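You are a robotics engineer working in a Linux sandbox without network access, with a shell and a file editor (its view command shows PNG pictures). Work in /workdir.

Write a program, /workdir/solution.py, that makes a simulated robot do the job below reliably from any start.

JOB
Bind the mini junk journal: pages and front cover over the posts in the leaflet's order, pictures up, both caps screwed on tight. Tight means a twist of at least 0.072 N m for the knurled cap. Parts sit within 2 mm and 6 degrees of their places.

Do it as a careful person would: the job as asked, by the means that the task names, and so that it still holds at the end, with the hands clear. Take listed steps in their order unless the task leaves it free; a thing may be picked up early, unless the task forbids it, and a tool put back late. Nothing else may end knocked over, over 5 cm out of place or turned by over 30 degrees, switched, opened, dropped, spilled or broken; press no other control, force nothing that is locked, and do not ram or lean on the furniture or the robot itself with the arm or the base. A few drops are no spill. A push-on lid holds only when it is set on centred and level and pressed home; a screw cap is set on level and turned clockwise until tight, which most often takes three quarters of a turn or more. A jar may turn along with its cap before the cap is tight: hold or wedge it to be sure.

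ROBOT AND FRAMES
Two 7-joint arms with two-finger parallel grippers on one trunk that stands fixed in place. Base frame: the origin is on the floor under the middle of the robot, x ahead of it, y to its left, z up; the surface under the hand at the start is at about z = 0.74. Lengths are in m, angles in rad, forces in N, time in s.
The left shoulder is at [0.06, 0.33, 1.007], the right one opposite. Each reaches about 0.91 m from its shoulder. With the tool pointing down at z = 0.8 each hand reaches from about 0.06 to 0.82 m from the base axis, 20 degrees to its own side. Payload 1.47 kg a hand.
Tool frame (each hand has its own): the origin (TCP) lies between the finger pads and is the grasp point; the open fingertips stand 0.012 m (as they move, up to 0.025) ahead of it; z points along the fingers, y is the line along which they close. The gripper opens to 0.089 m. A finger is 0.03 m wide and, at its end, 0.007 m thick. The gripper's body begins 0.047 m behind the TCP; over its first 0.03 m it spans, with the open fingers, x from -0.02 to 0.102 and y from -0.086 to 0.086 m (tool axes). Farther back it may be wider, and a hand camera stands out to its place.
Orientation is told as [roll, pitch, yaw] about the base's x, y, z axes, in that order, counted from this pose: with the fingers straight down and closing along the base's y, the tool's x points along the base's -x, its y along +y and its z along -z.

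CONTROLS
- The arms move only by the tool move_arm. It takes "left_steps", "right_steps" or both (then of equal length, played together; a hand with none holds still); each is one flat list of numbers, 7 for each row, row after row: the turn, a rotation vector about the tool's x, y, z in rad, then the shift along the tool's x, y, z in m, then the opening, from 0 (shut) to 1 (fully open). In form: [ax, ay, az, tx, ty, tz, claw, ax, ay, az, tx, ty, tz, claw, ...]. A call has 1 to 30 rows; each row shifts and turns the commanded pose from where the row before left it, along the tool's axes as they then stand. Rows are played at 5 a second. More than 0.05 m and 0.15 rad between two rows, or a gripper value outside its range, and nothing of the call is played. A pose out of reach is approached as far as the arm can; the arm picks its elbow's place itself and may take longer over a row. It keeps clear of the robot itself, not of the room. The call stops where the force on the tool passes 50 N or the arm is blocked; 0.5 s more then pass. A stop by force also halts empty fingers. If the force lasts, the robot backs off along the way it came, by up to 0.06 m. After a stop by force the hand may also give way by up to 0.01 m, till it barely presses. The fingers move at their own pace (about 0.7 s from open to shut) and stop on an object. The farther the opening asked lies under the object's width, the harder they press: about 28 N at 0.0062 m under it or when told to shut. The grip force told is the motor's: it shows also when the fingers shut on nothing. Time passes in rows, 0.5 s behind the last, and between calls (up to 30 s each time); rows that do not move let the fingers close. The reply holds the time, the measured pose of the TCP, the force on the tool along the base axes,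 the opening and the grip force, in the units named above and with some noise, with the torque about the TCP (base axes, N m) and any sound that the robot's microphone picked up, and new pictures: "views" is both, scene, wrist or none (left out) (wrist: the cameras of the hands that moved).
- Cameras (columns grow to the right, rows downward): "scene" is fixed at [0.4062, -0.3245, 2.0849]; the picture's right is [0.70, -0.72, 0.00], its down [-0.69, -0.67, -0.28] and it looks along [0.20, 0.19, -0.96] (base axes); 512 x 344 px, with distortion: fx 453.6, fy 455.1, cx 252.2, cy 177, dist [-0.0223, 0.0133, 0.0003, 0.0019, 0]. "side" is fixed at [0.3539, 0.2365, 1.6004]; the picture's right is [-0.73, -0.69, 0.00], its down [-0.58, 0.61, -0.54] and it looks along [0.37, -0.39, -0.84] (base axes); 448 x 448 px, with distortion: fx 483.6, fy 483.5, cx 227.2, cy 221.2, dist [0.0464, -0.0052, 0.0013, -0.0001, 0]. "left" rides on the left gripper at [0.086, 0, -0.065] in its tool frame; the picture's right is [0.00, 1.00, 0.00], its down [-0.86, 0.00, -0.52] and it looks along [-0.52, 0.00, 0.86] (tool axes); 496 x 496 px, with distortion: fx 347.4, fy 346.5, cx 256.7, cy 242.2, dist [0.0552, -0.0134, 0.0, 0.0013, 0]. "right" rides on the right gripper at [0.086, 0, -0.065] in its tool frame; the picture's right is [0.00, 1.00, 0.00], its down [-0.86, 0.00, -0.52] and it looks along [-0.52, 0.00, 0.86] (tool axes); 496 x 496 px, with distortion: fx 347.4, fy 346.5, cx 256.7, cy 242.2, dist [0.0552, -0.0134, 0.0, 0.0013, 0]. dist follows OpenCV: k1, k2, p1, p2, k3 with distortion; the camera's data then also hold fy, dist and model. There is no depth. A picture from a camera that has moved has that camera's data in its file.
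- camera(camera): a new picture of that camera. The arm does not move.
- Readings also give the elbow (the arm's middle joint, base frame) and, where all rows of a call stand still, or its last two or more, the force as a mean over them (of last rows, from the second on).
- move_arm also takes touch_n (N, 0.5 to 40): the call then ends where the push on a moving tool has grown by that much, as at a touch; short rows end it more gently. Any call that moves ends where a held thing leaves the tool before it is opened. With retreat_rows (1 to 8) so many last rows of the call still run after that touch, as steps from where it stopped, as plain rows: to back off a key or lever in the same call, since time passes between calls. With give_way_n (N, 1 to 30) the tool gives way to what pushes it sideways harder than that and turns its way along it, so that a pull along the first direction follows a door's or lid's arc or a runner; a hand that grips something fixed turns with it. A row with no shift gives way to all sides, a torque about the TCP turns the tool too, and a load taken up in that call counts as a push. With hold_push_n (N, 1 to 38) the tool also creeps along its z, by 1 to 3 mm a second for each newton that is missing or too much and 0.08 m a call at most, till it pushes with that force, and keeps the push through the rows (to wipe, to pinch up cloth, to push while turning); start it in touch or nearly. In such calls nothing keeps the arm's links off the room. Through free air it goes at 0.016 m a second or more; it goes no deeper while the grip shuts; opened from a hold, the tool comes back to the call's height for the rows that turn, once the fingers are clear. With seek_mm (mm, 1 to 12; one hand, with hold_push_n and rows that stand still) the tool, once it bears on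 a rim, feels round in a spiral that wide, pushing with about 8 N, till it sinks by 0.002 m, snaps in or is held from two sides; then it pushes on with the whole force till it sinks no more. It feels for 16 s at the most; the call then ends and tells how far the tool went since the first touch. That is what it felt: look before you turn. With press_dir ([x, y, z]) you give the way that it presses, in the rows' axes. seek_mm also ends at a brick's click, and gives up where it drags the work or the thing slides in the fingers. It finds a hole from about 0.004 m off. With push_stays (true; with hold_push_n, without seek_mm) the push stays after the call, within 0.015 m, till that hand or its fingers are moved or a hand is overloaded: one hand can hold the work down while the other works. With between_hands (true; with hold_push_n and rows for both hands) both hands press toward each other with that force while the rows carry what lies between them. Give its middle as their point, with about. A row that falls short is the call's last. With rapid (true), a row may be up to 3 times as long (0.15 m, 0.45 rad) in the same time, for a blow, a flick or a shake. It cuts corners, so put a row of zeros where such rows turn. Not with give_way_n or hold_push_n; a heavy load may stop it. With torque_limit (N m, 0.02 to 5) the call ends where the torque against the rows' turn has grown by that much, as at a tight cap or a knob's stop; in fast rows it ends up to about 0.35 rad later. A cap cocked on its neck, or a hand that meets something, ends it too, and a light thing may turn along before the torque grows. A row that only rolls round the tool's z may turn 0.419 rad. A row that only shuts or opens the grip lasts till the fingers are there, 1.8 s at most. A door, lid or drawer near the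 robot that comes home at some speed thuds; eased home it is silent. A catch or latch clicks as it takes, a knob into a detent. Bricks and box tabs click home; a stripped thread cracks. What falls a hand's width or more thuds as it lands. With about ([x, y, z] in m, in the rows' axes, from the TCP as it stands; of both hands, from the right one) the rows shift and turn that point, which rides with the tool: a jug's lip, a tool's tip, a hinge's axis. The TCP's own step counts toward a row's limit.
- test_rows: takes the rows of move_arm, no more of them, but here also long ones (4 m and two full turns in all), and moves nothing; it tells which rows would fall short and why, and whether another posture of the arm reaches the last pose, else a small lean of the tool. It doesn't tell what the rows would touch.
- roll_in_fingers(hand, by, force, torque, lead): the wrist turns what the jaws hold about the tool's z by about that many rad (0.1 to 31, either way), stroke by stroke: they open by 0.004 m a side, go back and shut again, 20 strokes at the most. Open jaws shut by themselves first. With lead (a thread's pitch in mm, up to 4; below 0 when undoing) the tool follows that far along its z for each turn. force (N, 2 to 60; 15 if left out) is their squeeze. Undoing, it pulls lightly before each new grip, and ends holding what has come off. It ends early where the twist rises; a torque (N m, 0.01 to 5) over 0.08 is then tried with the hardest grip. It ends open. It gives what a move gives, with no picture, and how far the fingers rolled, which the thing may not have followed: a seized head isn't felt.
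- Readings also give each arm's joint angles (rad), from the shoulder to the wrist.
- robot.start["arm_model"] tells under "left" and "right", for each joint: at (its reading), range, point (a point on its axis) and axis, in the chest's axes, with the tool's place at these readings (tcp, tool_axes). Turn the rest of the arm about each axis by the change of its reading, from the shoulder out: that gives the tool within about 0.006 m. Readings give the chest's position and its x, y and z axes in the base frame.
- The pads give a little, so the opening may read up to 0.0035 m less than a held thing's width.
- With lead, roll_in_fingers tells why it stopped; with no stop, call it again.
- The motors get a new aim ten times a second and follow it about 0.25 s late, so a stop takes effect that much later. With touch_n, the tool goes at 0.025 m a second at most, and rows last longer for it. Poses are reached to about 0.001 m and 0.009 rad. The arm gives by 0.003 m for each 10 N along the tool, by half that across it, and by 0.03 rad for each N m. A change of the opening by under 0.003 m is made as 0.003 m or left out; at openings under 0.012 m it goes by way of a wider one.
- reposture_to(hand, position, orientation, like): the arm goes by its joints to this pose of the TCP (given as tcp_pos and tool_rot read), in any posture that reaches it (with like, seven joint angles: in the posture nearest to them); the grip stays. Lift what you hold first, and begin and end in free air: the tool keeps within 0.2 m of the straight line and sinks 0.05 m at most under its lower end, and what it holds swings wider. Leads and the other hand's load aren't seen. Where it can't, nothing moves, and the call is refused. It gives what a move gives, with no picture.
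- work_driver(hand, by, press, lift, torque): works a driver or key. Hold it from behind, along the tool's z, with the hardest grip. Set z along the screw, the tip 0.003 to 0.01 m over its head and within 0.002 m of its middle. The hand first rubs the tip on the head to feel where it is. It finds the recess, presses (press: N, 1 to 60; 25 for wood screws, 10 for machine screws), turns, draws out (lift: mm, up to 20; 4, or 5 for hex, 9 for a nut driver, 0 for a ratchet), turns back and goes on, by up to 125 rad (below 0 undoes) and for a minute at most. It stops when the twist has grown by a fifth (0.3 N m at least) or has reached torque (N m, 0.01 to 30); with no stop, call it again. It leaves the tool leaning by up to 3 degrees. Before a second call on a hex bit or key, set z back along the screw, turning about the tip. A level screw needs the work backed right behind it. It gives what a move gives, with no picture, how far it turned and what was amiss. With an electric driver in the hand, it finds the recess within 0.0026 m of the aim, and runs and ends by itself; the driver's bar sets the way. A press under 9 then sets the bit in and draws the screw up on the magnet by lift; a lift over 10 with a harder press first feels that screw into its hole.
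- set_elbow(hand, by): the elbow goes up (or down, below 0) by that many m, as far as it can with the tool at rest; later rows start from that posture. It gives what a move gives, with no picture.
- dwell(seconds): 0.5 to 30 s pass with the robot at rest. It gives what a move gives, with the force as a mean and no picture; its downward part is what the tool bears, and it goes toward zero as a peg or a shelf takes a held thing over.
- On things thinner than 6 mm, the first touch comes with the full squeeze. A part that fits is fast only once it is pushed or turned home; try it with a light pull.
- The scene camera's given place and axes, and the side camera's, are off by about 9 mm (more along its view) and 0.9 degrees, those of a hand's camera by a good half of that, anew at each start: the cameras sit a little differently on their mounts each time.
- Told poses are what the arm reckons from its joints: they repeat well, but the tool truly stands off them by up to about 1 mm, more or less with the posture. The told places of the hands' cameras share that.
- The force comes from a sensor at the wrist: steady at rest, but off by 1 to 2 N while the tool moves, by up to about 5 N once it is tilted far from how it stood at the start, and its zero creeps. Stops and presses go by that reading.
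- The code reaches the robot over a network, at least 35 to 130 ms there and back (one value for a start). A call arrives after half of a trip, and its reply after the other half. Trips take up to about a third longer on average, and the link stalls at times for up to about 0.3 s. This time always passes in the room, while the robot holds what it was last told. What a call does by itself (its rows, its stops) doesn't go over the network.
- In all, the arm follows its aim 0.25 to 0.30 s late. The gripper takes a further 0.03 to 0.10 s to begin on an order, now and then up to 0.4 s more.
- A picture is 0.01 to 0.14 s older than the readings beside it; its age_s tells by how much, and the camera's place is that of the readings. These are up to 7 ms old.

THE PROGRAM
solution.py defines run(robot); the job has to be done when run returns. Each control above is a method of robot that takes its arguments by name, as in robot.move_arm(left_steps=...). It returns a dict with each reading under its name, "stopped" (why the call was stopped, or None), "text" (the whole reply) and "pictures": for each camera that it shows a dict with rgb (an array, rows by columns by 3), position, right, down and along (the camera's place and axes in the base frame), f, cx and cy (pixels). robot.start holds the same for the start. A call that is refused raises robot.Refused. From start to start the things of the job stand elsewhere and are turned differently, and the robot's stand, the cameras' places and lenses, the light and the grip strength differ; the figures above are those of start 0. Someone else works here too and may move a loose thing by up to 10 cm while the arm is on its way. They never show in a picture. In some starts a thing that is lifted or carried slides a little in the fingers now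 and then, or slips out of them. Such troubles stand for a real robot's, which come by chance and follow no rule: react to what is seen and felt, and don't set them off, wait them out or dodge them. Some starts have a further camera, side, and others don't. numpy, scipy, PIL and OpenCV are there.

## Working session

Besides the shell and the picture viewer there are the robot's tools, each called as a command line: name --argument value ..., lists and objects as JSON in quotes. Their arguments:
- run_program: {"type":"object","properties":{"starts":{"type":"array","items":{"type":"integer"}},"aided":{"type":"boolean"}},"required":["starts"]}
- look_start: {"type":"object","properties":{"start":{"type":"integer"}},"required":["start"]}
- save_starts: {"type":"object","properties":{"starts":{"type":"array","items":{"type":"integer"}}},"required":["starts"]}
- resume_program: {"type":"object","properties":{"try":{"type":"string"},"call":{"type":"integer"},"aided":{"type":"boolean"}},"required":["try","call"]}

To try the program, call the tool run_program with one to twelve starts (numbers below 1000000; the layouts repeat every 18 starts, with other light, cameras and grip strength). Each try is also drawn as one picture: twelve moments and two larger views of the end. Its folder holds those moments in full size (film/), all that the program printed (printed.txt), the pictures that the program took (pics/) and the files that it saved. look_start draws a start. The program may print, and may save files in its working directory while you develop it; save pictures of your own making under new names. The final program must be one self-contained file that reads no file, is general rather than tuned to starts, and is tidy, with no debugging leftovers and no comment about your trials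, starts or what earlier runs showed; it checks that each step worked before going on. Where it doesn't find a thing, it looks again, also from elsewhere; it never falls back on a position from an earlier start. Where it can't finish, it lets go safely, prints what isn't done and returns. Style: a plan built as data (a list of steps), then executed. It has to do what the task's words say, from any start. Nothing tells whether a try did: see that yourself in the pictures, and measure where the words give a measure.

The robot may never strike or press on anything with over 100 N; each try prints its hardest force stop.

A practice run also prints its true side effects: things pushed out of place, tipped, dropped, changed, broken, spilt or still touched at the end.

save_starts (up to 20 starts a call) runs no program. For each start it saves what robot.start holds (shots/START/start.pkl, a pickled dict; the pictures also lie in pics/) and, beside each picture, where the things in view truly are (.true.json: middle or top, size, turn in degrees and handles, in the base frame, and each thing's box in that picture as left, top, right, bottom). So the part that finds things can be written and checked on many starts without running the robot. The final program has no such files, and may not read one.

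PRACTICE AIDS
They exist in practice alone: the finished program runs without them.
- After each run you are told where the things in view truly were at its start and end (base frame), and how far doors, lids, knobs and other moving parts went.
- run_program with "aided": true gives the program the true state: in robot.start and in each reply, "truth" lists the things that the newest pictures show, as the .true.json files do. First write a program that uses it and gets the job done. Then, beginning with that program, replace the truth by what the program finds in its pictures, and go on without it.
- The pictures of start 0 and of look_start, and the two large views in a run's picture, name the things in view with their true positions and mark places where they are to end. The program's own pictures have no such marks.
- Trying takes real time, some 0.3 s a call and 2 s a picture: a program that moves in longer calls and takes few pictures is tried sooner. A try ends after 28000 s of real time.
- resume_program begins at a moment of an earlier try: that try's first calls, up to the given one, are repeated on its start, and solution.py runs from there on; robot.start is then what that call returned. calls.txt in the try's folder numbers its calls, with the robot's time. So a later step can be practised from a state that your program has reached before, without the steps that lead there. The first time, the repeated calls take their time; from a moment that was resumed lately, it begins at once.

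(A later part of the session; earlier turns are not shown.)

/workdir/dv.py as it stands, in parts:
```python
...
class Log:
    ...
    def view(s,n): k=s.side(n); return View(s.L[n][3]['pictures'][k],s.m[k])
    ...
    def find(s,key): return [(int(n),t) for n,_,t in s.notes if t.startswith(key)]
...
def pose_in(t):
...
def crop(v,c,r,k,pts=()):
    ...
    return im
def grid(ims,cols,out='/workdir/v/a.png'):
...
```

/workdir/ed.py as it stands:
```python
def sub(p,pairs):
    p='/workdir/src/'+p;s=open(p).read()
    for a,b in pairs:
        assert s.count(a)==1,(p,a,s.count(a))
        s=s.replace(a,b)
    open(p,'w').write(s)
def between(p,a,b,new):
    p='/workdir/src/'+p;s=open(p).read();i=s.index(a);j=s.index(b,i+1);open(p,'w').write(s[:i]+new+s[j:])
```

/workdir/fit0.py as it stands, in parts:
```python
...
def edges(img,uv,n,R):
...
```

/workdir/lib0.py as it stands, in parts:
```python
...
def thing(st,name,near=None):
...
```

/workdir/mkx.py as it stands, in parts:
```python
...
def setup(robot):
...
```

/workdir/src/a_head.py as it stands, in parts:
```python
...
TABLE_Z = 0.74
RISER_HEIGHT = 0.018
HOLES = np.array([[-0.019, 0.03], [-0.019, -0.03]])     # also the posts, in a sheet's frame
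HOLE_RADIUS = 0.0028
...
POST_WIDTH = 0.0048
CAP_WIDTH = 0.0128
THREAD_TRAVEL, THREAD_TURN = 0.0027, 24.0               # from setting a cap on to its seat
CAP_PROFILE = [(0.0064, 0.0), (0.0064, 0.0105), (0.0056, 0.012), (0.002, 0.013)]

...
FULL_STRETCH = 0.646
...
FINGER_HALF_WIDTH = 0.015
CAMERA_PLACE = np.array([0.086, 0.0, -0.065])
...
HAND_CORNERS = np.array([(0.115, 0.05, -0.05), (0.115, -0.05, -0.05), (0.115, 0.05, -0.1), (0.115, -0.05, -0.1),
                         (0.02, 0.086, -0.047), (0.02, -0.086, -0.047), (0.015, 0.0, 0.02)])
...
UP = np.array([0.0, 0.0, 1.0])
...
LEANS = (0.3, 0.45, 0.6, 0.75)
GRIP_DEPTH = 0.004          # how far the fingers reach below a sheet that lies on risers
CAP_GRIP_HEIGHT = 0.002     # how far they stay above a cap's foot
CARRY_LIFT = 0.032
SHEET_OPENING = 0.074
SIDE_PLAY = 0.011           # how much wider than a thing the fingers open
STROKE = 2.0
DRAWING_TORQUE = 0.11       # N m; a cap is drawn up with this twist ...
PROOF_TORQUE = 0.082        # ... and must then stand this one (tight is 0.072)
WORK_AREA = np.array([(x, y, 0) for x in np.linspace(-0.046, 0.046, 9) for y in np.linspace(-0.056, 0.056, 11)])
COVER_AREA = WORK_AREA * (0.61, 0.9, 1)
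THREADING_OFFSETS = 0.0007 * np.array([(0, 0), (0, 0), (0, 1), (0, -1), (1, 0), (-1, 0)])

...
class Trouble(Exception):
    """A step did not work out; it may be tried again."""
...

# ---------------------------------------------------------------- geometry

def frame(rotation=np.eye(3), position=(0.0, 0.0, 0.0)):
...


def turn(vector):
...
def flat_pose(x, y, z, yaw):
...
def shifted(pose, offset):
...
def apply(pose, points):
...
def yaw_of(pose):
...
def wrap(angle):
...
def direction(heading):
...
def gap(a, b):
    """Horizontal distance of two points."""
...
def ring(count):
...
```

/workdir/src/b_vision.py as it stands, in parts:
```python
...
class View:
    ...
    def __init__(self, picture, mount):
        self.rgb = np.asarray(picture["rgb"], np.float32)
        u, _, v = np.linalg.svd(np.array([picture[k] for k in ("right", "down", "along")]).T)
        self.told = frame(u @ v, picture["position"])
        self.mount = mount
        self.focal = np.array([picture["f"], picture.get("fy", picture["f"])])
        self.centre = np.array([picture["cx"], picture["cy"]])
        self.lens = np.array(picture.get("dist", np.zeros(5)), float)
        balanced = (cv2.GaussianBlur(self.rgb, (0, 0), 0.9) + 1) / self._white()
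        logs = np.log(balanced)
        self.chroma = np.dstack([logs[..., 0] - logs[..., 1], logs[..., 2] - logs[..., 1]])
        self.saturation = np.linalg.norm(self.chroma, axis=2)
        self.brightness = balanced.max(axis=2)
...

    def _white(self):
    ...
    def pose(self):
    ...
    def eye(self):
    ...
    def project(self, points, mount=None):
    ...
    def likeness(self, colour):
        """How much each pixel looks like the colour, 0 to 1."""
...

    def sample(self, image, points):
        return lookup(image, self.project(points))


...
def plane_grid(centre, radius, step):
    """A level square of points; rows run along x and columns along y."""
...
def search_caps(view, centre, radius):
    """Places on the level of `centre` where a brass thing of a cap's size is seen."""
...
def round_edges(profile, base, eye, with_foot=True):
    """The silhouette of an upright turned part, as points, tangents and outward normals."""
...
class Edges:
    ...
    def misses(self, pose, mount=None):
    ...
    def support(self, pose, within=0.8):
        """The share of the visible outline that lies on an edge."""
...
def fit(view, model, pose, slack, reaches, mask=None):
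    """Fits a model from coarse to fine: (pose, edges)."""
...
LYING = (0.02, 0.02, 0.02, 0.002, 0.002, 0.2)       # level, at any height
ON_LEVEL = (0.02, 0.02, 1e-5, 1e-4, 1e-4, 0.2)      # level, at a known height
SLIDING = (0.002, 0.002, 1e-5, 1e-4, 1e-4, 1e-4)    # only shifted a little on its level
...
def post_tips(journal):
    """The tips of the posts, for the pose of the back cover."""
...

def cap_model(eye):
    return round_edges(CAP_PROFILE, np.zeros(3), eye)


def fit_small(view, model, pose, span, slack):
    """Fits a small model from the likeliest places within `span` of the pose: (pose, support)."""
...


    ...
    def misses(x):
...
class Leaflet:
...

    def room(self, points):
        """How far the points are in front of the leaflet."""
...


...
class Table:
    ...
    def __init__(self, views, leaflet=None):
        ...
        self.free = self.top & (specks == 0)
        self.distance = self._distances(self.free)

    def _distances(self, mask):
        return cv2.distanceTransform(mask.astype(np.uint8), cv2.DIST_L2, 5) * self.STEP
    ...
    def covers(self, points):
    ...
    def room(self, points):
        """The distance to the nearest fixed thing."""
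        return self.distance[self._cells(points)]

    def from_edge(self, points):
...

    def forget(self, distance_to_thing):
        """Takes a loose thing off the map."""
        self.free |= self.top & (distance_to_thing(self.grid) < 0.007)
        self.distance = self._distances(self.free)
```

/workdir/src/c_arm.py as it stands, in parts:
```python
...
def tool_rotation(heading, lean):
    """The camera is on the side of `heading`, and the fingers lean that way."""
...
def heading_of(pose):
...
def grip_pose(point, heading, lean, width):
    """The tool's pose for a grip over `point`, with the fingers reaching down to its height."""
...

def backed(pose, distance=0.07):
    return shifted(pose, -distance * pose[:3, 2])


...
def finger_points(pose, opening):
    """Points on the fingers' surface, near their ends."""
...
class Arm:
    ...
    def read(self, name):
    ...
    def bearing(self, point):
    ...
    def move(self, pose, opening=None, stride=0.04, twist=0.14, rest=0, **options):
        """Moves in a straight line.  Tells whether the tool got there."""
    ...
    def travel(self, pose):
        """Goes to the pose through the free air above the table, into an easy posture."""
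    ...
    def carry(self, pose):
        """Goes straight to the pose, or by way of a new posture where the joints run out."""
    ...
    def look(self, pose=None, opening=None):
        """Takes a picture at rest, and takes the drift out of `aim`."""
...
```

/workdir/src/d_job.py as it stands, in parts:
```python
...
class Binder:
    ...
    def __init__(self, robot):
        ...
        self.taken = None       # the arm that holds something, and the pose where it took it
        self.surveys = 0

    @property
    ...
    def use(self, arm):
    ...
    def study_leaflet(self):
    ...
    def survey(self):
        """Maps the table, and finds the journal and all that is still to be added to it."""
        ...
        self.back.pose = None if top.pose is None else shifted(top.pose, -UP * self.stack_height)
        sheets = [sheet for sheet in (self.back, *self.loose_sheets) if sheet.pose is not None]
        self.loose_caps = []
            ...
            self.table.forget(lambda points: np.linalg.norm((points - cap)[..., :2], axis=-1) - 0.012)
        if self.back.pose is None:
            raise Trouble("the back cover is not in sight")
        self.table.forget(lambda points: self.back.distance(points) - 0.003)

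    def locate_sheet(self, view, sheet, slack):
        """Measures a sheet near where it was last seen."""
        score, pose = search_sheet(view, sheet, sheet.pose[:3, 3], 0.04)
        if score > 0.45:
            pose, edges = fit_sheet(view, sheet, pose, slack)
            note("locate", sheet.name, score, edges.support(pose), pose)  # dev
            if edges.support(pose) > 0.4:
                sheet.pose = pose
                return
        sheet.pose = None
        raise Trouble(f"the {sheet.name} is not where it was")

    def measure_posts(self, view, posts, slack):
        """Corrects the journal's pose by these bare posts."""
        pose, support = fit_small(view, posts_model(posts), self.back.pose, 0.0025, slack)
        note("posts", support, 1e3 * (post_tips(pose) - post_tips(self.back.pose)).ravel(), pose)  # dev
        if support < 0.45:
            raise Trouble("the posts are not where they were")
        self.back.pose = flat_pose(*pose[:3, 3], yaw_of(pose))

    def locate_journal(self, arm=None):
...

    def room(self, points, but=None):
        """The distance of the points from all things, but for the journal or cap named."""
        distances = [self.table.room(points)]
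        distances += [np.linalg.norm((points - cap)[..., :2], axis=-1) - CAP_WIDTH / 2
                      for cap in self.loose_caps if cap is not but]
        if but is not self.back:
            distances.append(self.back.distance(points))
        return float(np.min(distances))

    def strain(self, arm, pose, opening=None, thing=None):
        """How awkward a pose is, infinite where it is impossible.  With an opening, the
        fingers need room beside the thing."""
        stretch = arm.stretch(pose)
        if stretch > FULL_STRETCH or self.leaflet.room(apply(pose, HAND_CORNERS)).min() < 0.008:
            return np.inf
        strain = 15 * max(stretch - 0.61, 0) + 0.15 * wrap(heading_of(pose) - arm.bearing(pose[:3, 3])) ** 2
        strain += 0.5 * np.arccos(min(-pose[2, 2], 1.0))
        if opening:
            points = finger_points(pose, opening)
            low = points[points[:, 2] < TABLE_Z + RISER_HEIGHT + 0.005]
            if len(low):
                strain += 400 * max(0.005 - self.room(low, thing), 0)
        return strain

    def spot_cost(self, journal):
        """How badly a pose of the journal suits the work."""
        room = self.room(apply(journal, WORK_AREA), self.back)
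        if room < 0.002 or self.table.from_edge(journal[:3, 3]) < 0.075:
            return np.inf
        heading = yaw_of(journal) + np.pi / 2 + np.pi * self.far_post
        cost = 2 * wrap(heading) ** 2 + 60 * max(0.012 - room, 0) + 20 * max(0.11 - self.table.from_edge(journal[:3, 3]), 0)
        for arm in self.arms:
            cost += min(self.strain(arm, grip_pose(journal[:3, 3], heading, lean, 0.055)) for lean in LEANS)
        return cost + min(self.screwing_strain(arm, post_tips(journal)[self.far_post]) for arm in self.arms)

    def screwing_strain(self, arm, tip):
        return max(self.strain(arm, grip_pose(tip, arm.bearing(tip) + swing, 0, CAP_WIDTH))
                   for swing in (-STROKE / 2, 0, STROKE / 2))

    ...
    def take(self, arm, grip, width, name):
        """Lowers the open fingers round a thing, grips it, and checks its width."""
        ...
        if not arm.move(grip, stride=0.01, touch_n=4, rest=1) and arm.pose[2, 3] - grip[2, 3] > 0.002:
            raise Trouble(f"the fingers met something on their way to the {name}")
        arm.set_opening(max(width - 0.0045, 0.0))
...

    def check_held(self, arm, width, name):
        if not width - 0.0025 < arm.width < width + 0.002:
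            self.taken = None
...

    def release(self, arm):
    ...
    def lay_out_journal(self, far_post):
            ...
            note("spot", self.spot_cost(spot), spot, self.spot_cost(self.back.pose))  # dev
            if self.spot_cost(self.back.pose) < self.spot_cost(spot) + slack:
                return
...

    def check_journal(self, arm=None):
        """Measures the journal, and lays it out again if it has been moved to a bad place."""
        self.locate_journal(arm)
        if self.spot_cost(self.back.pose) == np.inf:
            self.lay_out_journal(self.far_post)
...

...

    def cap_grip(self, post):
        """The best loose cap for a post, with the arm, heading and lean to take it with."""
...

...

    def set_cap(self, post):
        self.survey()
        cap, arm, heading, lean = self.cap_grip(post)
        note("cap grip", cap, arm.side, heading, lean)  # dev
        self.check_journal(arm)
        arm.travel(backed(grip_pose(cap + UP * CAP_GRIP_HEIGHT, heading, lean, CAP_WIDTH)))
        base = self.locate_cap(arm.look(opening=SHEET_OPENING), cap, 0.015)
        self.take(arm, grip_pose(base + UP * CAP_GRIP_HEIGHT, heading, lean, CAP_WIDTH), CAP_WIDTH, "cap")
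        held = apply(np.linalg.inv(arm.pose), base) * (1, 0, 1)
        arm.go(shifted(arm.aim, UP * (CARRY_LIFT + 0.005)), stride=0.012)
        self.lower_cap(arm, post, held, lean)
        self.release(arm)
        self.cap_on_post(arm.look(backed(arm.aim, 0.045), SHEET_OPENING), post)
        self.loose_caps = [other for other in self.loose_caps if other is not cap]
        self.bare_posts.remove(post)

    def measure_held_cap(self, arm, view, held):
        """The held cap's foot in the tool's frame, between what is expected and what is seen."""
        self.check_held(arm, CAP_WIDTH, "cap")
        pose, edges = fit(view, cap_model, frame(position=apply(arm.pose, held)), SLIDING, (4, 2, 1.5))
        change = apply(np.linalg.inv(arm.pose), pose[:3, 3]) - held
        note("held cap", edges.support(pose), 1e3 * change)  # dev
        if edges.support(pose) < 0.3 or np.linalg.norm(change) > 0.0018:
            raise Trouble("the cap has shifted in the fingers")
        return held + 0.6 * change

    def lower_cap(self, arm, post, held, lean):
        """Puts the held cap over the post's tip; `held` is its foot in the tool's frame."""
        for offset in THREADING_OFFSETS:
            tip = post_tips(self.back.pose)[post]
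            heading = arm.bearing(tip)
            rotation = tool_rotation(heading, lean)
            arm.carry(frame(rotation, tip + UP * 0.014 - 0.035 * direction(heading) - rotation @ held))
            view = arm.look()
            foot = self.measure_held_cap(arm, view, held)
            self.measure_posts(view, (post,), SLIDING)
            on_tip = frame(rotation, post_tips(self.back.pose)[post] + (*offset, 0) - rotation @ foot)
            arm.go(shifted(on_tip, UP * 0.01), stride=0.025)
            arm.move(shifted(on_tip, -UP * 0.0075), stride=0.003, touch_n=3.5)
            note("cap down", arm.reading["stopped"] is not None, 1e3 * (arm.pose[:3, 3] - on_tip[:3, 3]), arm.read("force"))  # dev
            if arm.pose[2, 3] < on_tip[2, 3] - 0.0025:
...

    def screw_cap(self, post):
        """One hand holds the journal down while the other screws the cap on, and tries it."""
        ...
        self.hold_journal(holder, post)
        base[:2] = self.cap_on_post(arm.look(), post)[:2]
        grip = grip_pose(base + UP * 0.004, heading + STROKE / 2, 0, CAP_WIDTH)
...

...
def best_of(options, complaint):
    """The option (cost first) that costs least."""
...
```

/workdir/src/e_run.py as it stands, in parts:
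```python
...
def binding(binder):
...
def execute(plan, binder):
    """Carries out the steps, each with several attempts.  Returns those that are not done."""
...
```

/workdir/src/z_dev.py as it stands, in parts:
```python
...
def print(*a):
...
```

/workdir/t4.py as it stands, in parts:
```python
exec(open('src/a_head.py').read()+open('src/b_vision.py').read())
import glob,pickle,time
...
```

View /workdir/v/a.png

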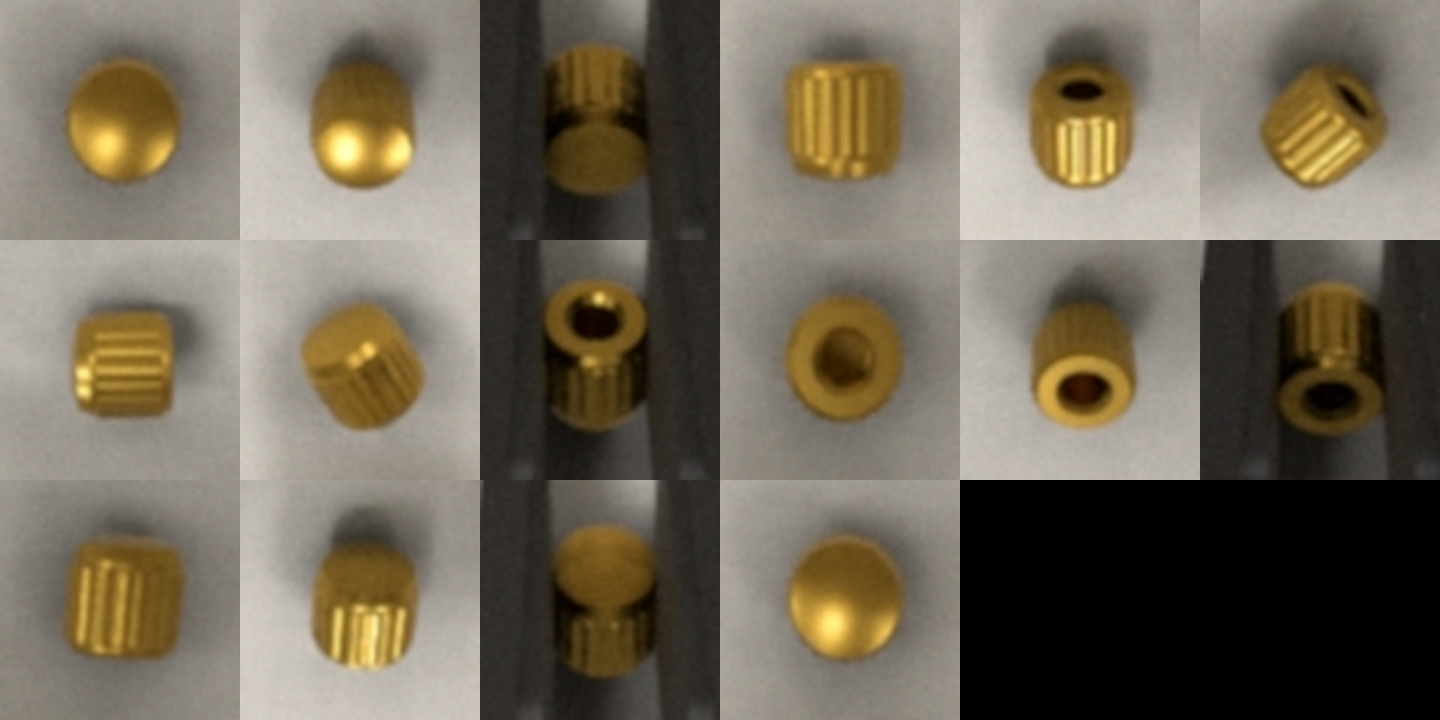

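```bash
cd /workdir && cat > t10.py <<'E'
from dv import *
L=Log('021_start16');F=[(n,np.array(list(map(float,re.findall(r'[-\d.]+',t))))) for n,t in L.find('found')]
AT={'up':np.eye(3),'side':turn((0,np.pi/2,0)),'down':turn((0,np.pi,0))}
cases=[(9,'up',0),(13,'up',0),(29,'side',.24+np.pi),(33,'side',.24+np.pi),(35,'side',.24+np.pi),(37,'side',.24+np.pi),(39,'side',.24+np.pi),(55,'down',0),(59,'down',0),(75,'side',.3),(79,'side',.3),(95,'up',0)]
def mk(prof,at):
    R=AT[at]
    return lambda eye: tuple(a@R.T for a in round_edges(prof,-UP*.0065,eye@R))
def go(prof,show=False):
    out=[];ims=[];ms=[]
    for n,at,yaw in cases:
        c=[p for m,p in F if m<=n][-1];v=V[n]
        p,e=fit(v,mk(prof,at),flat_pose(*c[:2],.7465,yaw),ON_LEVEL,(6,3,2,1.5));out.append(e.support(p,.6));ms.append(e.misses(p)[e.found])
        if show: ims.append(crop(v,p[:3,3],30,4,[(v.project(apply(p,e.points)),(0,0,255))]))
    if show: grid(ims,6)
    m=np.concatenate(ms);return np.mean(out),np.mean(np.minimum(m*m,1))**.5,np.median(m)
V={n:L.view(n) for n,_,_ in cases}
print(go(CAP_PROFILE))
best=None
for r,f,z1,r2,z2 in product((.0063,.0064,.0065),(0,.0006),(.0102,.011),(.0052,.0057),(.0124,.013)):
    prof=[(r-f,0),(r,f+1e-5),(r,z1),(r2,z2),(.002,.013)]
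    s=go(prof)
    if best is None or s[1]<best[0][1]: best=(s,prof)
print(best);go(best[1],True)
E
time python3 t10.py
```

```text
(np.float64(0.5249864156114157), np.float64(0.6439172872281983), np.float64(-0.05574581085769982))
((np.float64(0.5908475783475783), np.float64(0.5823552506825578), np.float64(-0.03683056617434577)), [(0.0059, 0), (0.0065, 0.00061), (0.0065, 0.0102), (0.0057, 0.0124), (0.002, 0.013)])
real	0m10.763s
user	0m10.832s
sys	0m0.082s
```

View /workdir/v/a.png

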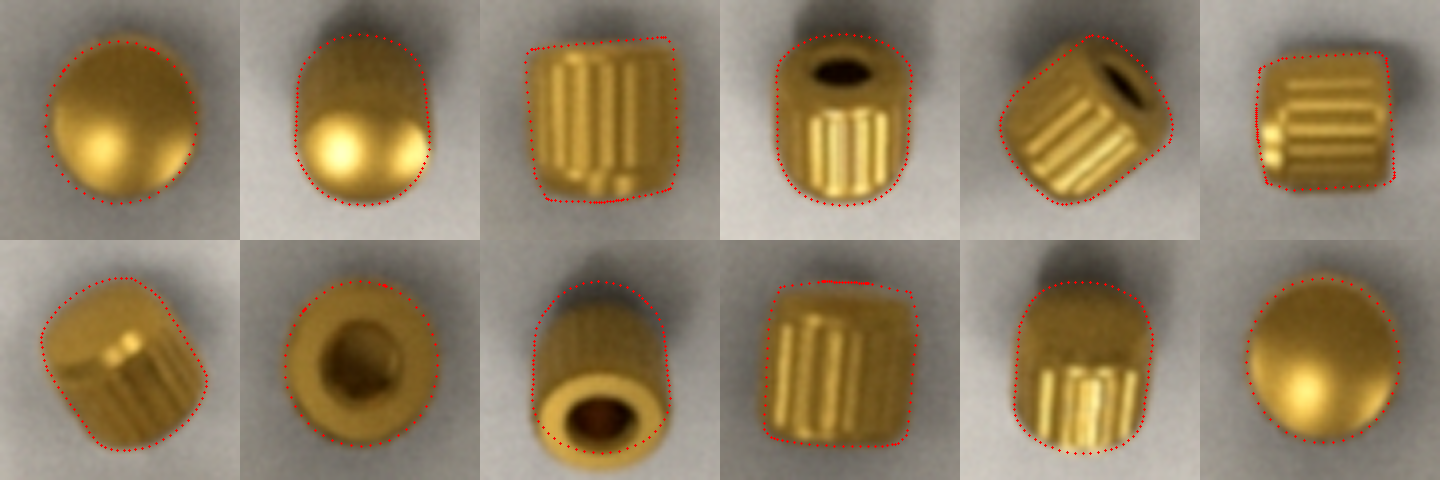

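```bash
cd /workdir && cat >> t10.py <<'E'
E
python3 - <<'E'
s=open('/workdir/t10.py').read()
s=s[:s.index('def go(')]+'''
def go(prof,kind,show=False):
    out=[];ims=[];ms=[];P=[]
    for n,at,yaw in cases:
        c=[p for m,p in F if m<=n][-1];v=V[n]
        p,e=fit(v,mk(prof,at),flat_pose(*c[:2],.7465,yaw),ON_LEVEL,(6,3,2,1.5),M[kind][n]);out.append(e.support(p,.6));ms.append(np.where(e.found,e.misses(p),1));P.append(p[:2,3]*1e3)
        if show: ims.append(crop(v,p[:3,3],30,4,[(v.project(apply(p,e.points)),(0,0,255))]))
    if show: grid(ims,6);print(np.array(P).T)
    m=np.concatenate(ms);return round(np.mean(out),3),round(np.mean(np.minimum(m*m,1))**.5,3),round(np.median(m),3)
V={n:L.view(n) for n,_,_ in cases}
def lin(v):
    b=v.rgb/v._white();return np.ascontiguousarray((b[...,1]-b[...,2])*2).astype(np.float32)
M={'log':{n:np.ascontiguousarray(-v.chroma[...,1]).astype(np.float32) for n,v in V.items()},'lin':{n:lin(v) for n,v in V.items()}}
for kind in ('lin','log'):
  best=None
  for r,f,z1,r2,z2 in product((.0061,.00625,.0064),(0,.0006),(.0098,.0106),(.005,.0056),(.0118,.0124)):
    prof=[(r-f,0),(r,f+1e-5),(r,z1),(r2,z2),(.002,z2+.0005)]
    s=go(prof,kind)
    if best is None or s[1]<best[0][1]: best=(s,prof)
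  print(kind,go(CAP_PROFILE,kind),best);go(best[1],kind,True)
'''
open('/workdir/t10.py','w').write(s)
E
python3 t10.py
```

```text
lin (np.float64(0.711), np.float64(0.554), np.float64(-0.016)) ((np.float64(0.875), np.float64(0.389), np.float64(-0.063)), [(0.0058000000000000005, 0), (0.0064, 0.00061), (0.0064, 0.0106), (0.0056, 0.0118), (0.002, 0.0123)])
[[ 590.3   589.49  587.68  587.44  587.43  587.64  587.59  587.45  587.29  586.81  586.41  586.62]
 [-200.23 -200.38 -201.42 -201.26 -201.34 -200.94 -201.04 -199.96 -200.2  -207.16 -207.48 -201.41]]
log (np.float64(0.707), np.float64(0.555), np.float64(0.102)) ((np.float64(0.815), np.float64(0.444), np.float64(0.032)), [(0.0058000000000000005, 0), (0.0064, 0.00061), (0.0064, 0.0098), (0.005, 0.0118), (0.002, 0.0123)])
[[ 589.79  589.06  587.59  587.    587.14  587.47  587.09  587.39  587.47  586.2   586.74  586.16]
 [-200.28 -200.54 -201.12 -201.44 -201.45 -200.96 -201.1  -199.93 -200.1  -207.19 -207.39 -201.41]]
```

View /workdir/v/a.png

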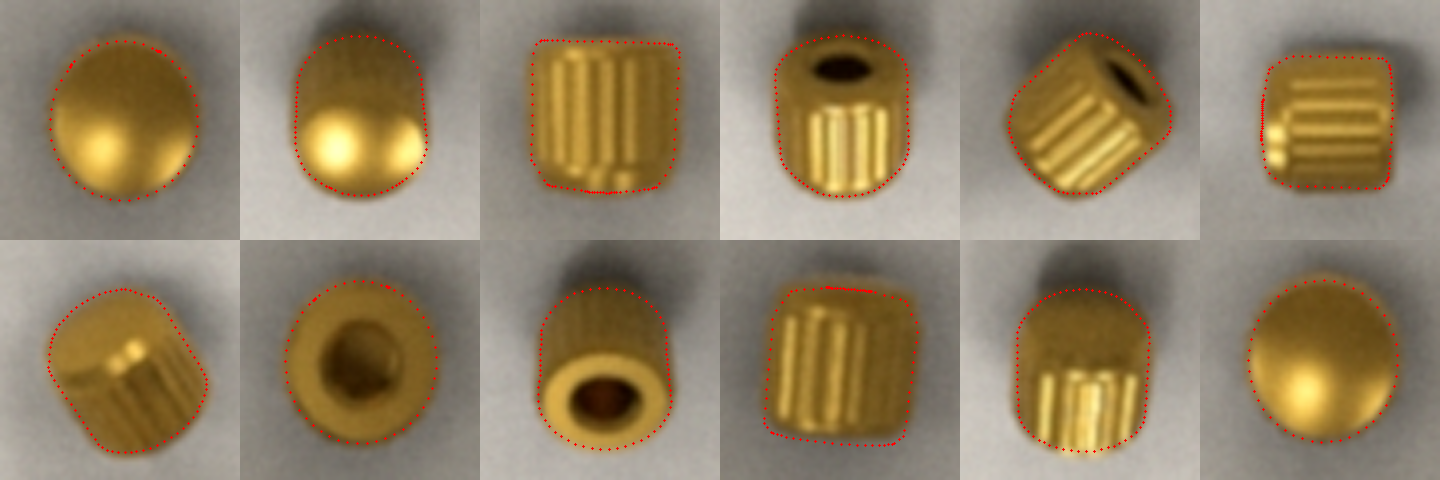

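```bash
cd /workdir && python3 - <<'E'
from ed import *
sub('a_head.py',[("CAP_PROFILE = [(0.0064, 0.0), (0.0064, 0.0105), (0.0056, 0.012), (0.002, 0.013)]",
"CAP_PROFILE = [(0.0058, -0.0064), (0.0064, -0.0058), (0.0064, 0.0042), (0.0056, 0.0054), (0.002, 0.006)]"),
("CAP_WIDTH = 0.0128\n","CAP_WIDTH = 0.0128                                      # and as high; its frame lies in its middle\n"),
('''# ---------------------------------------------------------------- geometry
''','''@dataclass(eq=False)
class Cap:
    """A loose cap.  One that lies has its head toward its frame's x."""
    pose: np.ndarray
    attitude: str = "upright"       # or "lying", or "upside down"

    @property
    def place(self):
        return self.pose[:3, 3]

    def distance(self, points):
        return np.linalg.norm((points - self.place)[..., :2], axis=-1) - CAP_WIDTH / 2


# ---------------------------------------------------------------- geometry
''')])
sub('b_vision.py',[
('''        logs = np.log(balanced)
''','''        self.yellowness = 2 * (self.rgb / self._white()).astype(np.float32) @ np.float32([0, 1, -1])
        logs = np.log(balanced)
'''),
('''def cap_model(eye):
    return round_edges(CAP_PROFILE, np.zeros(3), eye)
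''','''def cap_model(attitude="upright"):
    rotation = turn((0, {"upright": 0, "lying": np.pi / 2, "upside down": np.pi}[attitude], 0))
    return lambda eye: tuple(part @ rotation.T for part in round_edges(CAP_PROFILE, np.zeros(3), eye @ rotation))


def fit_cap(view, cap, slack):
    """Refines the pose of a cap.  Returns the share of its outline that is found."""
    cap.pose, edges = fit(view, cap_model(cap.attitude), cap.pose, slack, (6, 3, 2, 1.5), view.yellowness)
    return edges.support(cap.pose)


def knurl_heading(view, place):
    """The direction of the ridges on top of a cap that lies."""
    patch = np.log(view.sample(view.rgb, plane_grid(place + UP * 0.0055, 0.003, 0.0002)).sum(axis=2) + 30)
    along_x, along_y = np.gradient(patch)
    return np.angle(np.sum((along_x + 1j * along_y) ** 2)) / 2 + np.pi / 2


def recognise_cap(view, place):
    """Tells from above whether a cap stands or lies: (cap, share of its outline that is found)."""
    heading = knurl_heading(view, place)
    guesses = [Cap(flat_pose(*place, heading + np.pi * half), attitude)
               for attitude, half in (("upright", 0), ("lying", 0), ("lying", 1))]
    supports = [fit_cap(view, guess, LYING) for guess in guesses]
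    note("recognise", supports, *[g.pose for g in guesses])  # dev
    return guesses[np.argmax(supports)], max(supports)


def bore_depth(view, cap):
    """How much darker the middle of the end that faces the camera is than the ring round it."""
    end = frame(position=UP * 0.006)
    if cap.attitude == "lying":
        end = frame(turn((0, np.sign(apply(np.linalg.inv(cap.pose), view.eye)[0]) * np.pi / 2, 0))) @ end
    inner, outer = (view.sample(view.rgb, apply(cap.pose @ end, radius * ring(16))).sum(axis=1)
                    for radius in (0.0017, 0.0045))
    return np.percentile(np.log((outer + 10) / (inner + 10)), 25)
''')])
E
cat > t11.py <<'E'
from dv import *
import dv
def note(*a): pass
L=Log('021_start16');F=[(n,np.array(list(map(float,re.findall(r'[-\d.]+',t))))) for n,t in L.find('found')]
cases=[(9,'up'),(13,'up'),(29,'side'),(33,'side'),(35,'side'),(37,'side'),(39,'side'),(55,'down'),(59,'down'),(75,'side'),(79,'side'),(95,'up')]
def rec(v,c):
    c=search_caps(v,c,.02)[0];h=knurl_heading(v,c)
    G=[Cap(flat_pose(*c,h+np.pi*k),a) for a,k in (("upright",0),("lying",0),("lying",1))];S=[fit_cap(v,g,LYING) for g in G];g=G[np.argmax(S)]
    return np.array(S),g
for n,at in cases:
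    c=[p for m,p in F if m<=n][-1];v=L.view(n);S,g=rec(v,c)
    print(n,at,S,g.attitude,round(np.degrees(yaw_of(g.pose))),round(g.place[2]*1e3,1),round(bore_depth(v,g),2))
for run,n,c in (('018_start9',400,(.74,-.259)),('019_start15',390,(.651,-.255))):
    v=Log(run).view(n);S,g=rec(v,np.array([*c,.7465]));print(run,S,g.attitude,round(np.degrees(yaw_of(g.pose))),round(g.place[2]*1e3,1),round(bore_depth(v,g),2))
A=[];B=[]
for run in sorted(glob.glob('runs/01[89]*')):
    L=Log(run[5:])
    for n,t in L.find('cap '):
        if not t[4].isdigit(): continue
        p=shifted(pose_in(t),UP*.0064);v=L.view(n)
        if p[2,3]<.75:
            if float(t.split()[1])<.63: continue
            S,g=rec(v,p[:3,3]);k=Cap(p);s=fit_cap(v,k,ON_LEVEL);A.append([*S,g.place[2]*1e3,s,bore_depth(v,k),1e3*gap(k.place,p[:3,3])])
        else:
            o=[]
            for m in (None,v.yellowness,np.ascontiguousarray(-v.chroma[...,1]).astype(np.float32)):
                q,e=fit(v,cap_model(),p,ON_LEVEL,(6,3,2,1.5),m);o+=[e.support(q),1e3*gap(q[:3,3],p[:3,3])]
            B.append(o)
for X in (A,B): print(len(X));print(np.percentile(X,[0,10,50,90,100],axis=0))
print(np.sort([a[0]-max(a[1:3]) for a in A]))
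E
python3 t11.py
```

```text
9 up [1.  0.5 0.5] upright 84 748.0 -0.09
13 up [1.   0.99 0.9 ] upright 8 746.4 -0.39
29 side [0.5  0.77 0.86] lying -165 746.3 -0.05
33 side [0.74 0.92 0.97] lying -166 745.8 1.32
35 side [0.49 0.83 0.9 ] lying -166 745.6 0.72
37 side [0.   0.78 0.84] lying -168 745.5 -0.02
39 side [0.47 0.86 0.91] lying -165 746.2 -0.01
55 down [1.   0.43 0.44] upright 87 750.4 0.47
59 down [1.   0.42 0.42] upright 62 747.3 1.01
75 side [0.68 0.86 0.85] lying 10 744.5 0.0
79 side [0.8  0.97 0.91] lying 7 746.7 -0.13
95 up [1.   0.45 0.47] upright 74 747.3 -0.13
018_start9 [0.71 0.99 0.99] lying 161 742.7 -0.12
019_start15 [0.65 0.89 1.  ] lying -75 746.8 0.04
21
[[  0.5    0.48   0.45 733.31   0.81  -0.55   0.1 ]
 [  0.65   0.51   0.5  734.88   0.82  -0.3    0.15]
 [  1.     0.56   0.55 741.38   0.99  -0.13   0.29]
 [  1.     0.64   0.58 748.51   1.     0.02   0.5 ]
 [  1.     1.     0.94 752.17   1.     0.05   0.52]]
42
[[0.36 0.01 0.64 0.07 0.28 0.2 ]
 [0.54 0.07 0.67 0.15 0.57 0.54]
 [0.64 0.22 0.71 0.31 0.69 0.89]
 [0.86 0.37 1.   0.51 0.88 1.34]
 [0.97 1.72 1.   0.72 0.92 1.63]]
[-0.07  0.    0.08  0.08  0.12  0.27  0.29  0.3   0.32  0.34  0.36  0.36  0.39  0.42  0.43  0.44  0.44  0.44  0.44  0.45  0.47]
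```

```bash
cd /workdir && python3 - <<'E'
from ed import *
sub('a_head.py',[
("RISER_HEIGHT = 0.018\n","BOARD_HEIGHT, RISER_HEIGHT = 0.007, 0.018               # of the drying boards\n"),
("CAP_GRIP_HEIGHT = 0.002     # how far they stay above a cap's foot\n","CAP_GRIP_HEIGHT = 0.0017    # how far they stay above what a cap stands on\n"),
("STROKE = 2.0\n","""TIPPING_LEAN = 1.15         # a fallen cap is taken from above, and set down at this lean
TIPPING_HOLD = (0.0, 0.009)                             # lean, and how far the pads stand off the cap
CAP_HOLDS = [(lean, 0.0) for lean in (0.0, *LEANS, 0.88, 1.0)] + [TIPPING_HOLD, (0.0, 0.012), (0.0, -0.012)]
STROKE = 2.0
"""),
("COVER_AREA = WORK_AREA * (0.61, 0.9, 1)\n","""COVER_AREA = WORK_AREA * (0.61, 0.86, 1)
TIPPING_AREA = np.array([(x, y, 0.026 * (x < -0.055)) for x in np.linspace(-0.15, 0.025, 15) for y in np.linspace(-0.03, 0.03, 5)])
"""),
])
sub('b_vision.py',[
('''        self.yellowness = 2 * (self.rgb / self._white()).astype(np.float32) @ np.float32([0, 1, -1])
''','''        self.yellowness = (self.rgb / white @ (0, 2, -2)).astype(np.float32)
'''),
('''        balanced = (cv2.GaussianBlur(self.rgb, (0, 0), 0.9) + 1) / self._white()
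''','''        white = self._white()
        balanced = (cv2.GaussianBlur(self.rgb, (0, 0), 0.9) + 1) / white
'''),
('''    def sample(self, image''','''    def on_level(self, point, height):
        """The point at this height that is seen in the same place."""
        return point + (self.eye - point) * (height - point[2]) / (self.eye[2] - point[2])

    def sample(self, image'''),
("        self.distance = self._distances(self.free)\n\n    def _distances","        self.distance = self._distances(self.free) - self._distances(~self.free)\n\n    def _distances"),
('''        self.free |= self.top & (distance_to_thing(self.grid) < 0.007)
        self.distance = self._distances(self.free)''','''        taken = ~(self.free | (self.top & (thing.distance(self.grid) < margin)))
        self.free = cv2.morphologyEx(taken.astype(np.uint8), cv2.MORPH_OPEN, np.ones((3, 3))) == 0
        self.distance = self._distances(self.free) - self._distances(~self.free)'''),
("def forget(self, distance_to_thing):","def forget(self, thing, margin):"),
('"""The distance to the nearest fixed thing."""','"""The distance to the nearest fixed thing, below 0 inside it."""'),
])
between('b_vision.py','def fit_cap(','def fit_small','''def fit_cap(view, cap):
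    """Refines the pose of a cap on its level.  Returns the share of its outline that is found."""
    cap.pose, edges = fit(view, cap_model(cap.attitude), cap.pose, ON_LEVEL, (6, 3, 2, 1.5), view.yellowness)
    return edges.support(cap.pose)


def knurl_heading(view, place):
    """The direction of the ridges on top of a cap that lies."""
    patch = np.log(view.sample(view.rgb, plane_grid(place + UP * 0.0055, 0.003, 0.0002)).sum(axis=2) + 30)
    along_x, along_y = np.gradient(patch)
    return np.angle(np.sum((along_x + 1j * along_y) ** 2)) / 2 + np.pi / 2


def recognise_cap(view, place):
    """Tells from above what a cap rests on and whether it stands or lies; None if it is no cap."""
    on_table = view.sample(view.likeness("table"), place + 0.012 * ring(24)).mean() > 0.3
    guesses = []
    for level in (0.0,) if on_table else (BOARD_HEIGHT, RISER_HEIGHT):
        middle = view.on_level(place, TABLE_Z + level + CAP_WIDTH / 2)
        heading = knurl_heading(view, middle)
        guesses += [Cap(flat_pose(*middle, heading))]
        guesses += [Cap(flat_pose(*middle, heading + swing), "lying") for swing in (0, np.pi)]
    scores = [fit_cap(view, guess) + 0.08 * (guess.attitude == "upright") for guess in guesses]
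    note("recognise", scores, guesses[np.argmax(scores)].pose)  # dev
    return guesses[np.argmax(scores)] if max(scores) > 0.55 else None


def tell_ends_apart(view, cap):
    """Corrects which end of the cap is its head, by whether the end in view shows the dark bore."""
    eye = apply(np.linalg.inv(cap.pose), view.eye)
    end = frame(turn((0, np.sign(eye[0]) * np.pi / 2 * (cap.attitude == "lying"), 0))) @ frame(position=UP * 0.006)
    inner, outer = (view.sample(view.rgb, apply(cap.pose @ end, radius * ring(16))).sum(axis=1)
                    for radius in (0.0017, 0.0045))
    bore = np.percentile(np.log((outer + 10) / (inner + 10)), 25) > 0.25
    if cap.attitude != "lying":
        cap.attitude = "upside down" if bore else "upright"
    elif abs(eye[0]) > 0.35 * eye[2] and bore == (eye[0] > 0):
        cap.pose = cap.pose @ flat_pose(0, 0, 0, np.pi)


''')
sub('c_arm.py',[('''def backed(''','''def overhead_pose(point, heading, lean, slant):
    """The tool's pose with its camera closely over `point`, or short of it by the angle `slant`."""
    rotation = tool_rotation(heading, lean)
    height = 0.033 + (rotation @ (CAMERA_PLACE - (-FINGER_HALF_WIDTH, 0, 0.02)))[2]
    return frame(rotation, point + height * (UP - np.tan(slant) * direction(heading)) - rotation @ CAMERA_PLACE)


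def backed(''')])
between('d_job.py','''        sheets = [sheet for sheet in (self.back, *self.loose''','    def locate_sheet','''        if self.back.pose is None:
            raise Trouble("the back cover is not in sight")
        self.loose_caps = []
        for view in views:
            for place in search_caps(view, np.array([0.7, view.eye[1], TABLE_Z + CAP_WIDTH / 2]), 0.35):
                self.note_cap(view, place)
        note("caps", *[cap.place for cap in self.loose_caps])  # dev
        self.table.forget(self.back, 0.01)
        for cap in self.loose_caps:
            self.table.forget(cap, 0.004)

    def note_cap(self, view, place):
        """Takes a brass spot for a loose cap, unless it is known or belongs to something else."""
        known = [cap.place for cap in self.loose_caps]
        known += [tip for post, tip in enumerate(post_tips(self.back.pose)) if post not in self.bare_posts]
        on_cover = view.on_level(place, self.back.pose[2, 3] + self.stack_height + CAP_WIDTH / 2)
        if self.back.distance(on_cover) < 0 and not self.loose_sheets:
            place = on_cover
        elif any(sheet.pose is not None and sheet.distance(place) < 0.003 for sheet in (self.back, *self.loose_sheets)):
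            return
        if self.table.covers(place) and all(gap(place, other) > 0.0115 for other in known):
            self.loose_caps.append(Cap(frame(position=place)))

''')
between('d_job.py','    def room(self','    def screwing_strain','''    def room(self, points, but=None):
        """How far the points stay from all things, but for the journal or the cap named."""
        things = [(self.table.room(points), TABLE_Z + RISER_HEIGHT + 0.003)]
        upright = [cap for cap in self.loose_caps if cap is not but]
        if but is not self.back:
            things.append((self.back.distance(points), self.back.pose[2, 3] + self.stack_height))
            upright += [Cap(frame(position=tip)) for tip in post_tips(self.back.pose)]
        things += [(cap.distance(points), cap.place[2] + CAP_WIDTH / 2) for cap in upright]
        return min(np.maximum(beside, 3 * (points[..., 2] - top)).min() for beside, top in things)

    def strain(self, arm, pose, opening=None, thing=None):
        """How awkward a pose is, infinite where it is impossible.  With an opening, the
        fingers need room beside the thing."""
        stretch = arm.stretch(pose)
        if stretch > FULL_STRETCH or self.leaflet.room(apply(pose, HAND_CORNERS)).min() < 0.008:
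            return np.inf
        strain = 15 * max(stretch - 0.61, 0) + 0.15 * wrap(heading_of(pose) - arm.bearing(pose[:3, 3])) ** 2
        strain += 0.5 * np.arccos(min(-pose[2, 2], 1.0))
        strain += 2 * sum(gap(pose[:3, 3], failed[:3, 3]) < 0.012 and abs(pose[:3, 1] @ failed[:3, 1]) > 0.97
                          for failed in self.failed_grips)
        if opening:
            strain += 400 * max(0.005 - self.room(finger_points(pose, opening), thing), 0)
        return strain

    def spot_cost(self, journal, least_room=0.002):
        """How badly a pose of the journal suits the work that is left."""
        room = self.room(apply(journal, WORK_AREA if self.loose_sheets else COVER_AREA), self.back)
        inland = self.table.from_edge(journal[:3, 3])
        if room < least_room or inland < 0.075 + least_room or abs(journal[2, 3] - TABLE_Z - 0.003) > 0.003:
            return np.inf
        heading = yaw_of(journal) + np.pi / 2 + np.pi * self.far_post
        cost = 2 * wrap(heading) ** 2 + 60 * max((0.012 if self.loose_sheets else 0.025) - room, 0) + 20 * max(0.11 - inland, 0)
        for arm in self.arms:
            cost += min(self.strain(arm, grip_pose(journal[:3, 3], heading, lean, 0.055)) for lean in LEANS)
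        return cost + min(self.screwing_strain(arm, post_tips(journal)[self.far_post]) for arm in self.arms)

''')
sub('d_job.py',[
("        self.surveys = 0\n","        self.failed_grips = []\n        self.surveys = 0\n"),
("            raise Trouble(f\"the fingers met something","            self.failed_grips.append(grip)\n            raise Trouble(f\"the fingers met something"),
("        if self.spot_cost(self.back.pose) == np.inf:","        if self.spot_cost(self.back.pose, -0.005) > 4:"),
("if self.spot_cost(self.back.pose) < self.spot_cost(spot) + slack:","if self.spot_cost(self.back.pose, -0.003) < self.spot_cost(spot) + slack:"),
("        if not width - 0.0025 < arm.width < width + 0.002:","        if not width - 0.0025 < arm.width < width + (0.006 if name == \"cap\" else 0.002):"),
("        base[:2] = self.cap_on_post(arm.look(), post)[:2]","        base[:2] = self.cap_on_post(arm.look(), post).place[:2]"),
])
between('d_job.py','    def cap_grip(','    def screw_cap','''    def set_cap(self, post):
        cap = self.ready_cap(post)
        if gap(cap.place, post_tips(self.back.pose)[post]) > 0.003:
            self.check_journal(self.cap_grip(cap, post)[0])
            arm, held, (lean, _) = self.fetch_cap(cap, post)
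            self.lower_cap(arm, post, held, lean)
            self.release(arm)
            self.cap_on_post(arm.look(backed(arm.aim, 0.045), SHEET_OPENING), post)
        self.loose_caps.remove(cap)
        self.bare_posts.remove(post)

    def ready_cap(self, post):
        """The nearest loose cap, upright.  One that has fallen is stood up again on the table."""
        self.survey()
        tip = post_tips(self.back.pose)[post]
        cap = next(filter(self.inspect_cap, sorted(self.loose_caps, key=lambda cap: gap(cap.place, tip))), None)
        if cap is None:
            raise Trouble("no loose cap is in sight")
        for _ in range(6):
            if cap.attitude == "upright" and (cap.place[2] < TABLE_Z + 0.01 or gap(cap.place, tip) < 0.003):
                return cap
            self.right_cap(cap)
            if not self.inspect_cap(cap):
                raise Trouble("the cap has rolled away")
        raise Trouble("the cap could not be stood up")

    def inspect_cap(self, cap):
        """Looks down on a loose cap to see how it rests.  Tells whether it is there."""
        options = []
        for arm, (lean, slant) in product(self.arms, ((0.2, 0), (0.4, 0), (0.6, 0), (0.8, 0), (0.8, 0.3), (0.9, 0.5))):
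            pose = overhead_pose(cap.place, arm.bearing(cap.place), lean, slant)
            options.append((self.strain(arm, pose) + 3 * slant + 0.2 * arm.parked, arm, pose))
        arm, pose = best_of(options, "the cap is out of reach")
        self.use(arm)
        arm.travel(pose)
        view = arm.look(opening=SHEET_OPENING)
        places = search_caps(view, cap.place, 0.025)
        seen = recognise_cap(view, places[0]) if places else None
        if seen:
            cap.pose, cap.attitude = seen.pose, seen.attitude
            tell_ends_apart(view, cap)
            note("inspect", cap.attitude, cap.pose)  # dev
        return seen is not None

    def locate_cap(self, view, cap, radius):
        """Measures a cap near where it was last seen."""
        for place in search_caps(view, cap.place, radius)[:1]:
            cap.pose = frame(cap.pose[:3, :3], place)
            support = fit_cap(view, cap)
            note("cap", support, cap.pose)  # dev
            if support > 0.45:
                return cap
        raise Trouble("the cap is not where it should be")

    def cap_on_post(self, view, post):
        height = self.stack_height + CAP_WIDTH / 2 + THREAD_TRAVEL * max(1 - self.turned[post] / THREAD_TURN, 0)
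        return self.locate_cap(view, Cap(self.back.pose @ frame(position=(*HOLES[post], height))), 0.008)

    def cap_grip(self, cap, post=None):
        """The best way to take a cap to a post, or else to right it: (arm, tool's pose, hold)."""
        options = []
        for arm, swing, hold in product(self.arms, np.arange(48) * np.pi / 24, CAP_HOLDS):
            heading, (lean, offset) = yaw_of(cap.pose) + swing, hold
            point = cap.place + UP * (CAP_GRIP_HEIGHT - CAP_WIDTH / 2) + offset * direction(heading)
            grip = grip_pose(point, heading, lean, CAP_WIDTH)
            cost = self.strain(arm, grip, CAP_WIDTH + SIDE_PLAY, cap)
            if post is not None:
                tip = post_tips(self.back.pose)[post]
                cost += self.strain(arm, grip_pose(tip, arm.bearing(tip), lean, CAP_WIDTH)) + 80 * abs(offset)
            elif hold == TIPPING_HOLD:
                if cap.attitude == "upright" or (cap.attitude == "lying" and swing > 0):
                    continue
            else:
                cost += 1.5 + 0.5 * abs(np.sin(2 * swing)) * (cap.attitude == "lying")
            options.append((cost, arm, grip, hold))
        return best_of(options, "the cap is out of reach")

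    def fetch_cap(self, cap, post=None):
        """Takes a cap and lifts it: (arm, the cap's middle in the tool's frame, hold)."""
        for _ in range(2):
            arm, grip, hold = self.cap_grip(cap, post)
            note("cap grip", arm.side, heading_of(grip), hold)  # dev
            expected = Cap(cap.pose, cap.attitude)
            self.use(arm)
            arm.travel(backed(grip))
            view = arm.look(opening=SHEET_OPENING)
            tell_ends_apart(view, self.locate_cap(view, cap, 0.012))
            if cap.attitude != expected.attitude:
                raise Trouble("the cap does not rest as it did")
            if cap.attitude != "lying" or cap.pose[:3, 0] @ expected.pose[:3, 0] > 0.95:
                break
        self.take(arm, shifted(grip, cap.place - expected.place), CAP_WIDTH, "cap")
        held = apply(np.linalg.inv(arm.pose), cap.place) * (1, 0, 1)
        arm.go(shifted(arm.aim, UP * (TABLE_Z + CARRY_LIFT + 0.012 - cap.place[2])), stride=0.012)
        return arm, held, hold

    def right_cap(self, cap):
        """Sets a fallen cap down in a free place, tipped toward its foot if the grip allows."""
        arm, held, hold = self.fetch_cap(cap)
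        lean = TIPPING_LEAN if hold == TIPPING_HOLD else hold[0]
        options = []
        for distance, heading in product(np.arange(0.53, 0.7, 0.015), np.arange(-1.0, 1.0, 0.025)):
            spot = flat_pose(*arm.shoulder[:2] + distance * direction(heading)[:2], TABLE_Z, heading)
            rotation = tool_rotation(heading, lean)
            pose = frame(rotation, spot[:3, 3] + UP * 0.0075 - rotation @ held)
            crowding = 300 * max(0.012 - self.room(apply(spot, TIPPING_AREA), cap), 0)
            options.append((self.strain(arm, pose) + crowding + 3 * gap(spot[:3, 3], cap.place), pose))
        pose, = best_of(options, "there is no room for the cap")
        arm.carry(shifted(pose, UP * (CARRY_LIFT + 0.005)))
        self.check_held(arm, CAP_WIDTH, "cap")
        arm.move(shifted(pose, -UP * 0.003), stride=0.005, touch_n=3)
        cap.pose = frame(position=(*apply(arm.pose, held)[:2], TABLE_Z + CAP_WIDTH / 2))
        note("righted", lean, cap.place, 1e3 * (arm.pose - pose)[:3, 3])  # dev
        self.release(arm)

    def measure_held_cap(self, arm, view, held):
        """The held cap's middle in the tool's frame, between what is expected and what is seen."""
        self.check_held(arm, CAP_WIDTH, "cap")
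        pose, edges = fit(view, cap_model(), frame(position=apply(arm.pose, held)), SLIDING, (4, 2, 1.5))
        change = apply(np.linalg.inv(arm.pose), pose[:3, 3]) - held
        note("held cap", edges.support(pose), 1e3 * change)  # dev
        if edges.support(pose) < 0.3 or np.linalg.norm(change) > 0.0018:
            raise Trouble("the cap has shifted in the fingers")
        return held + 0.6 * change

    def lower_cap(self, arm, post, held, lean):
        """Puts the held cap over the post's tip."""
        for offset in THREADING_OFFSETS:
            tip = post_tips(self.back.pose)[post]
            heading = arm.bearing(tip)
            rotation = tool_rotation(heading, lean)
            arm.carry(frame(rotation, tip + UP * 0.02 - 0.035 * direction(heading) - rotation @ held))
            view = arm.look()
            middle = self.measure_held_cap(arm, view, held)
            self.measure_posts(view, (post,), SLIDING)
            on_tip = frame(rotation, post_tips(self.back.pose)[post] + (*offset, CAP_WIDTH / 2) - rotation @ middle)
            arm.go(shifted(on_tip, UP * 0.01), stride=0.025)
            arm.move(shifted(on_tip, -UP * 0.0075), stride=0.003, touch_n=3.5)
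            note("cap down", arm.reading["stopped"] is not None, 1e3 * (arm.pose[:3, 3] - on_tip[:3, 3]), arm.read("force"))  # dev
            if arm.pose[2, 3] < on_tip[2, 3] - 0.0022:
                return
            arm.go(shifted(on_tip, UP * 0.014), stride=0.01)
        raise Trouble("the cap does not go over the post")

''')
E
cat > x2.py <<'E'
def resume_state(robot,n_sheets=6,tight=(),far=0):
    b=setup(robot)
    for a in b.arms: a.parked=False
    b.study_leaflet()
    b.stack+=([b.pages[c] for c in b.leaflet.order]+[b.front])[:n_sheets]
    b.tight_posts=list(tight); b.bare_posts=[p for p in (0,1) if p not in tight]; b.far_post=far
    for p in tight: b.turned[p]=24
    return b
E
cat x2.py > x1.py; cat >> x1.py <<'E'
def run(robot):
    b=resume_state(robot,6,(0,),1)
    print([s.what for s in execute(binding(b)[10:],b)])
E
python3 mkx.py 018_start9 x1.py
```

```text
(no output)
```

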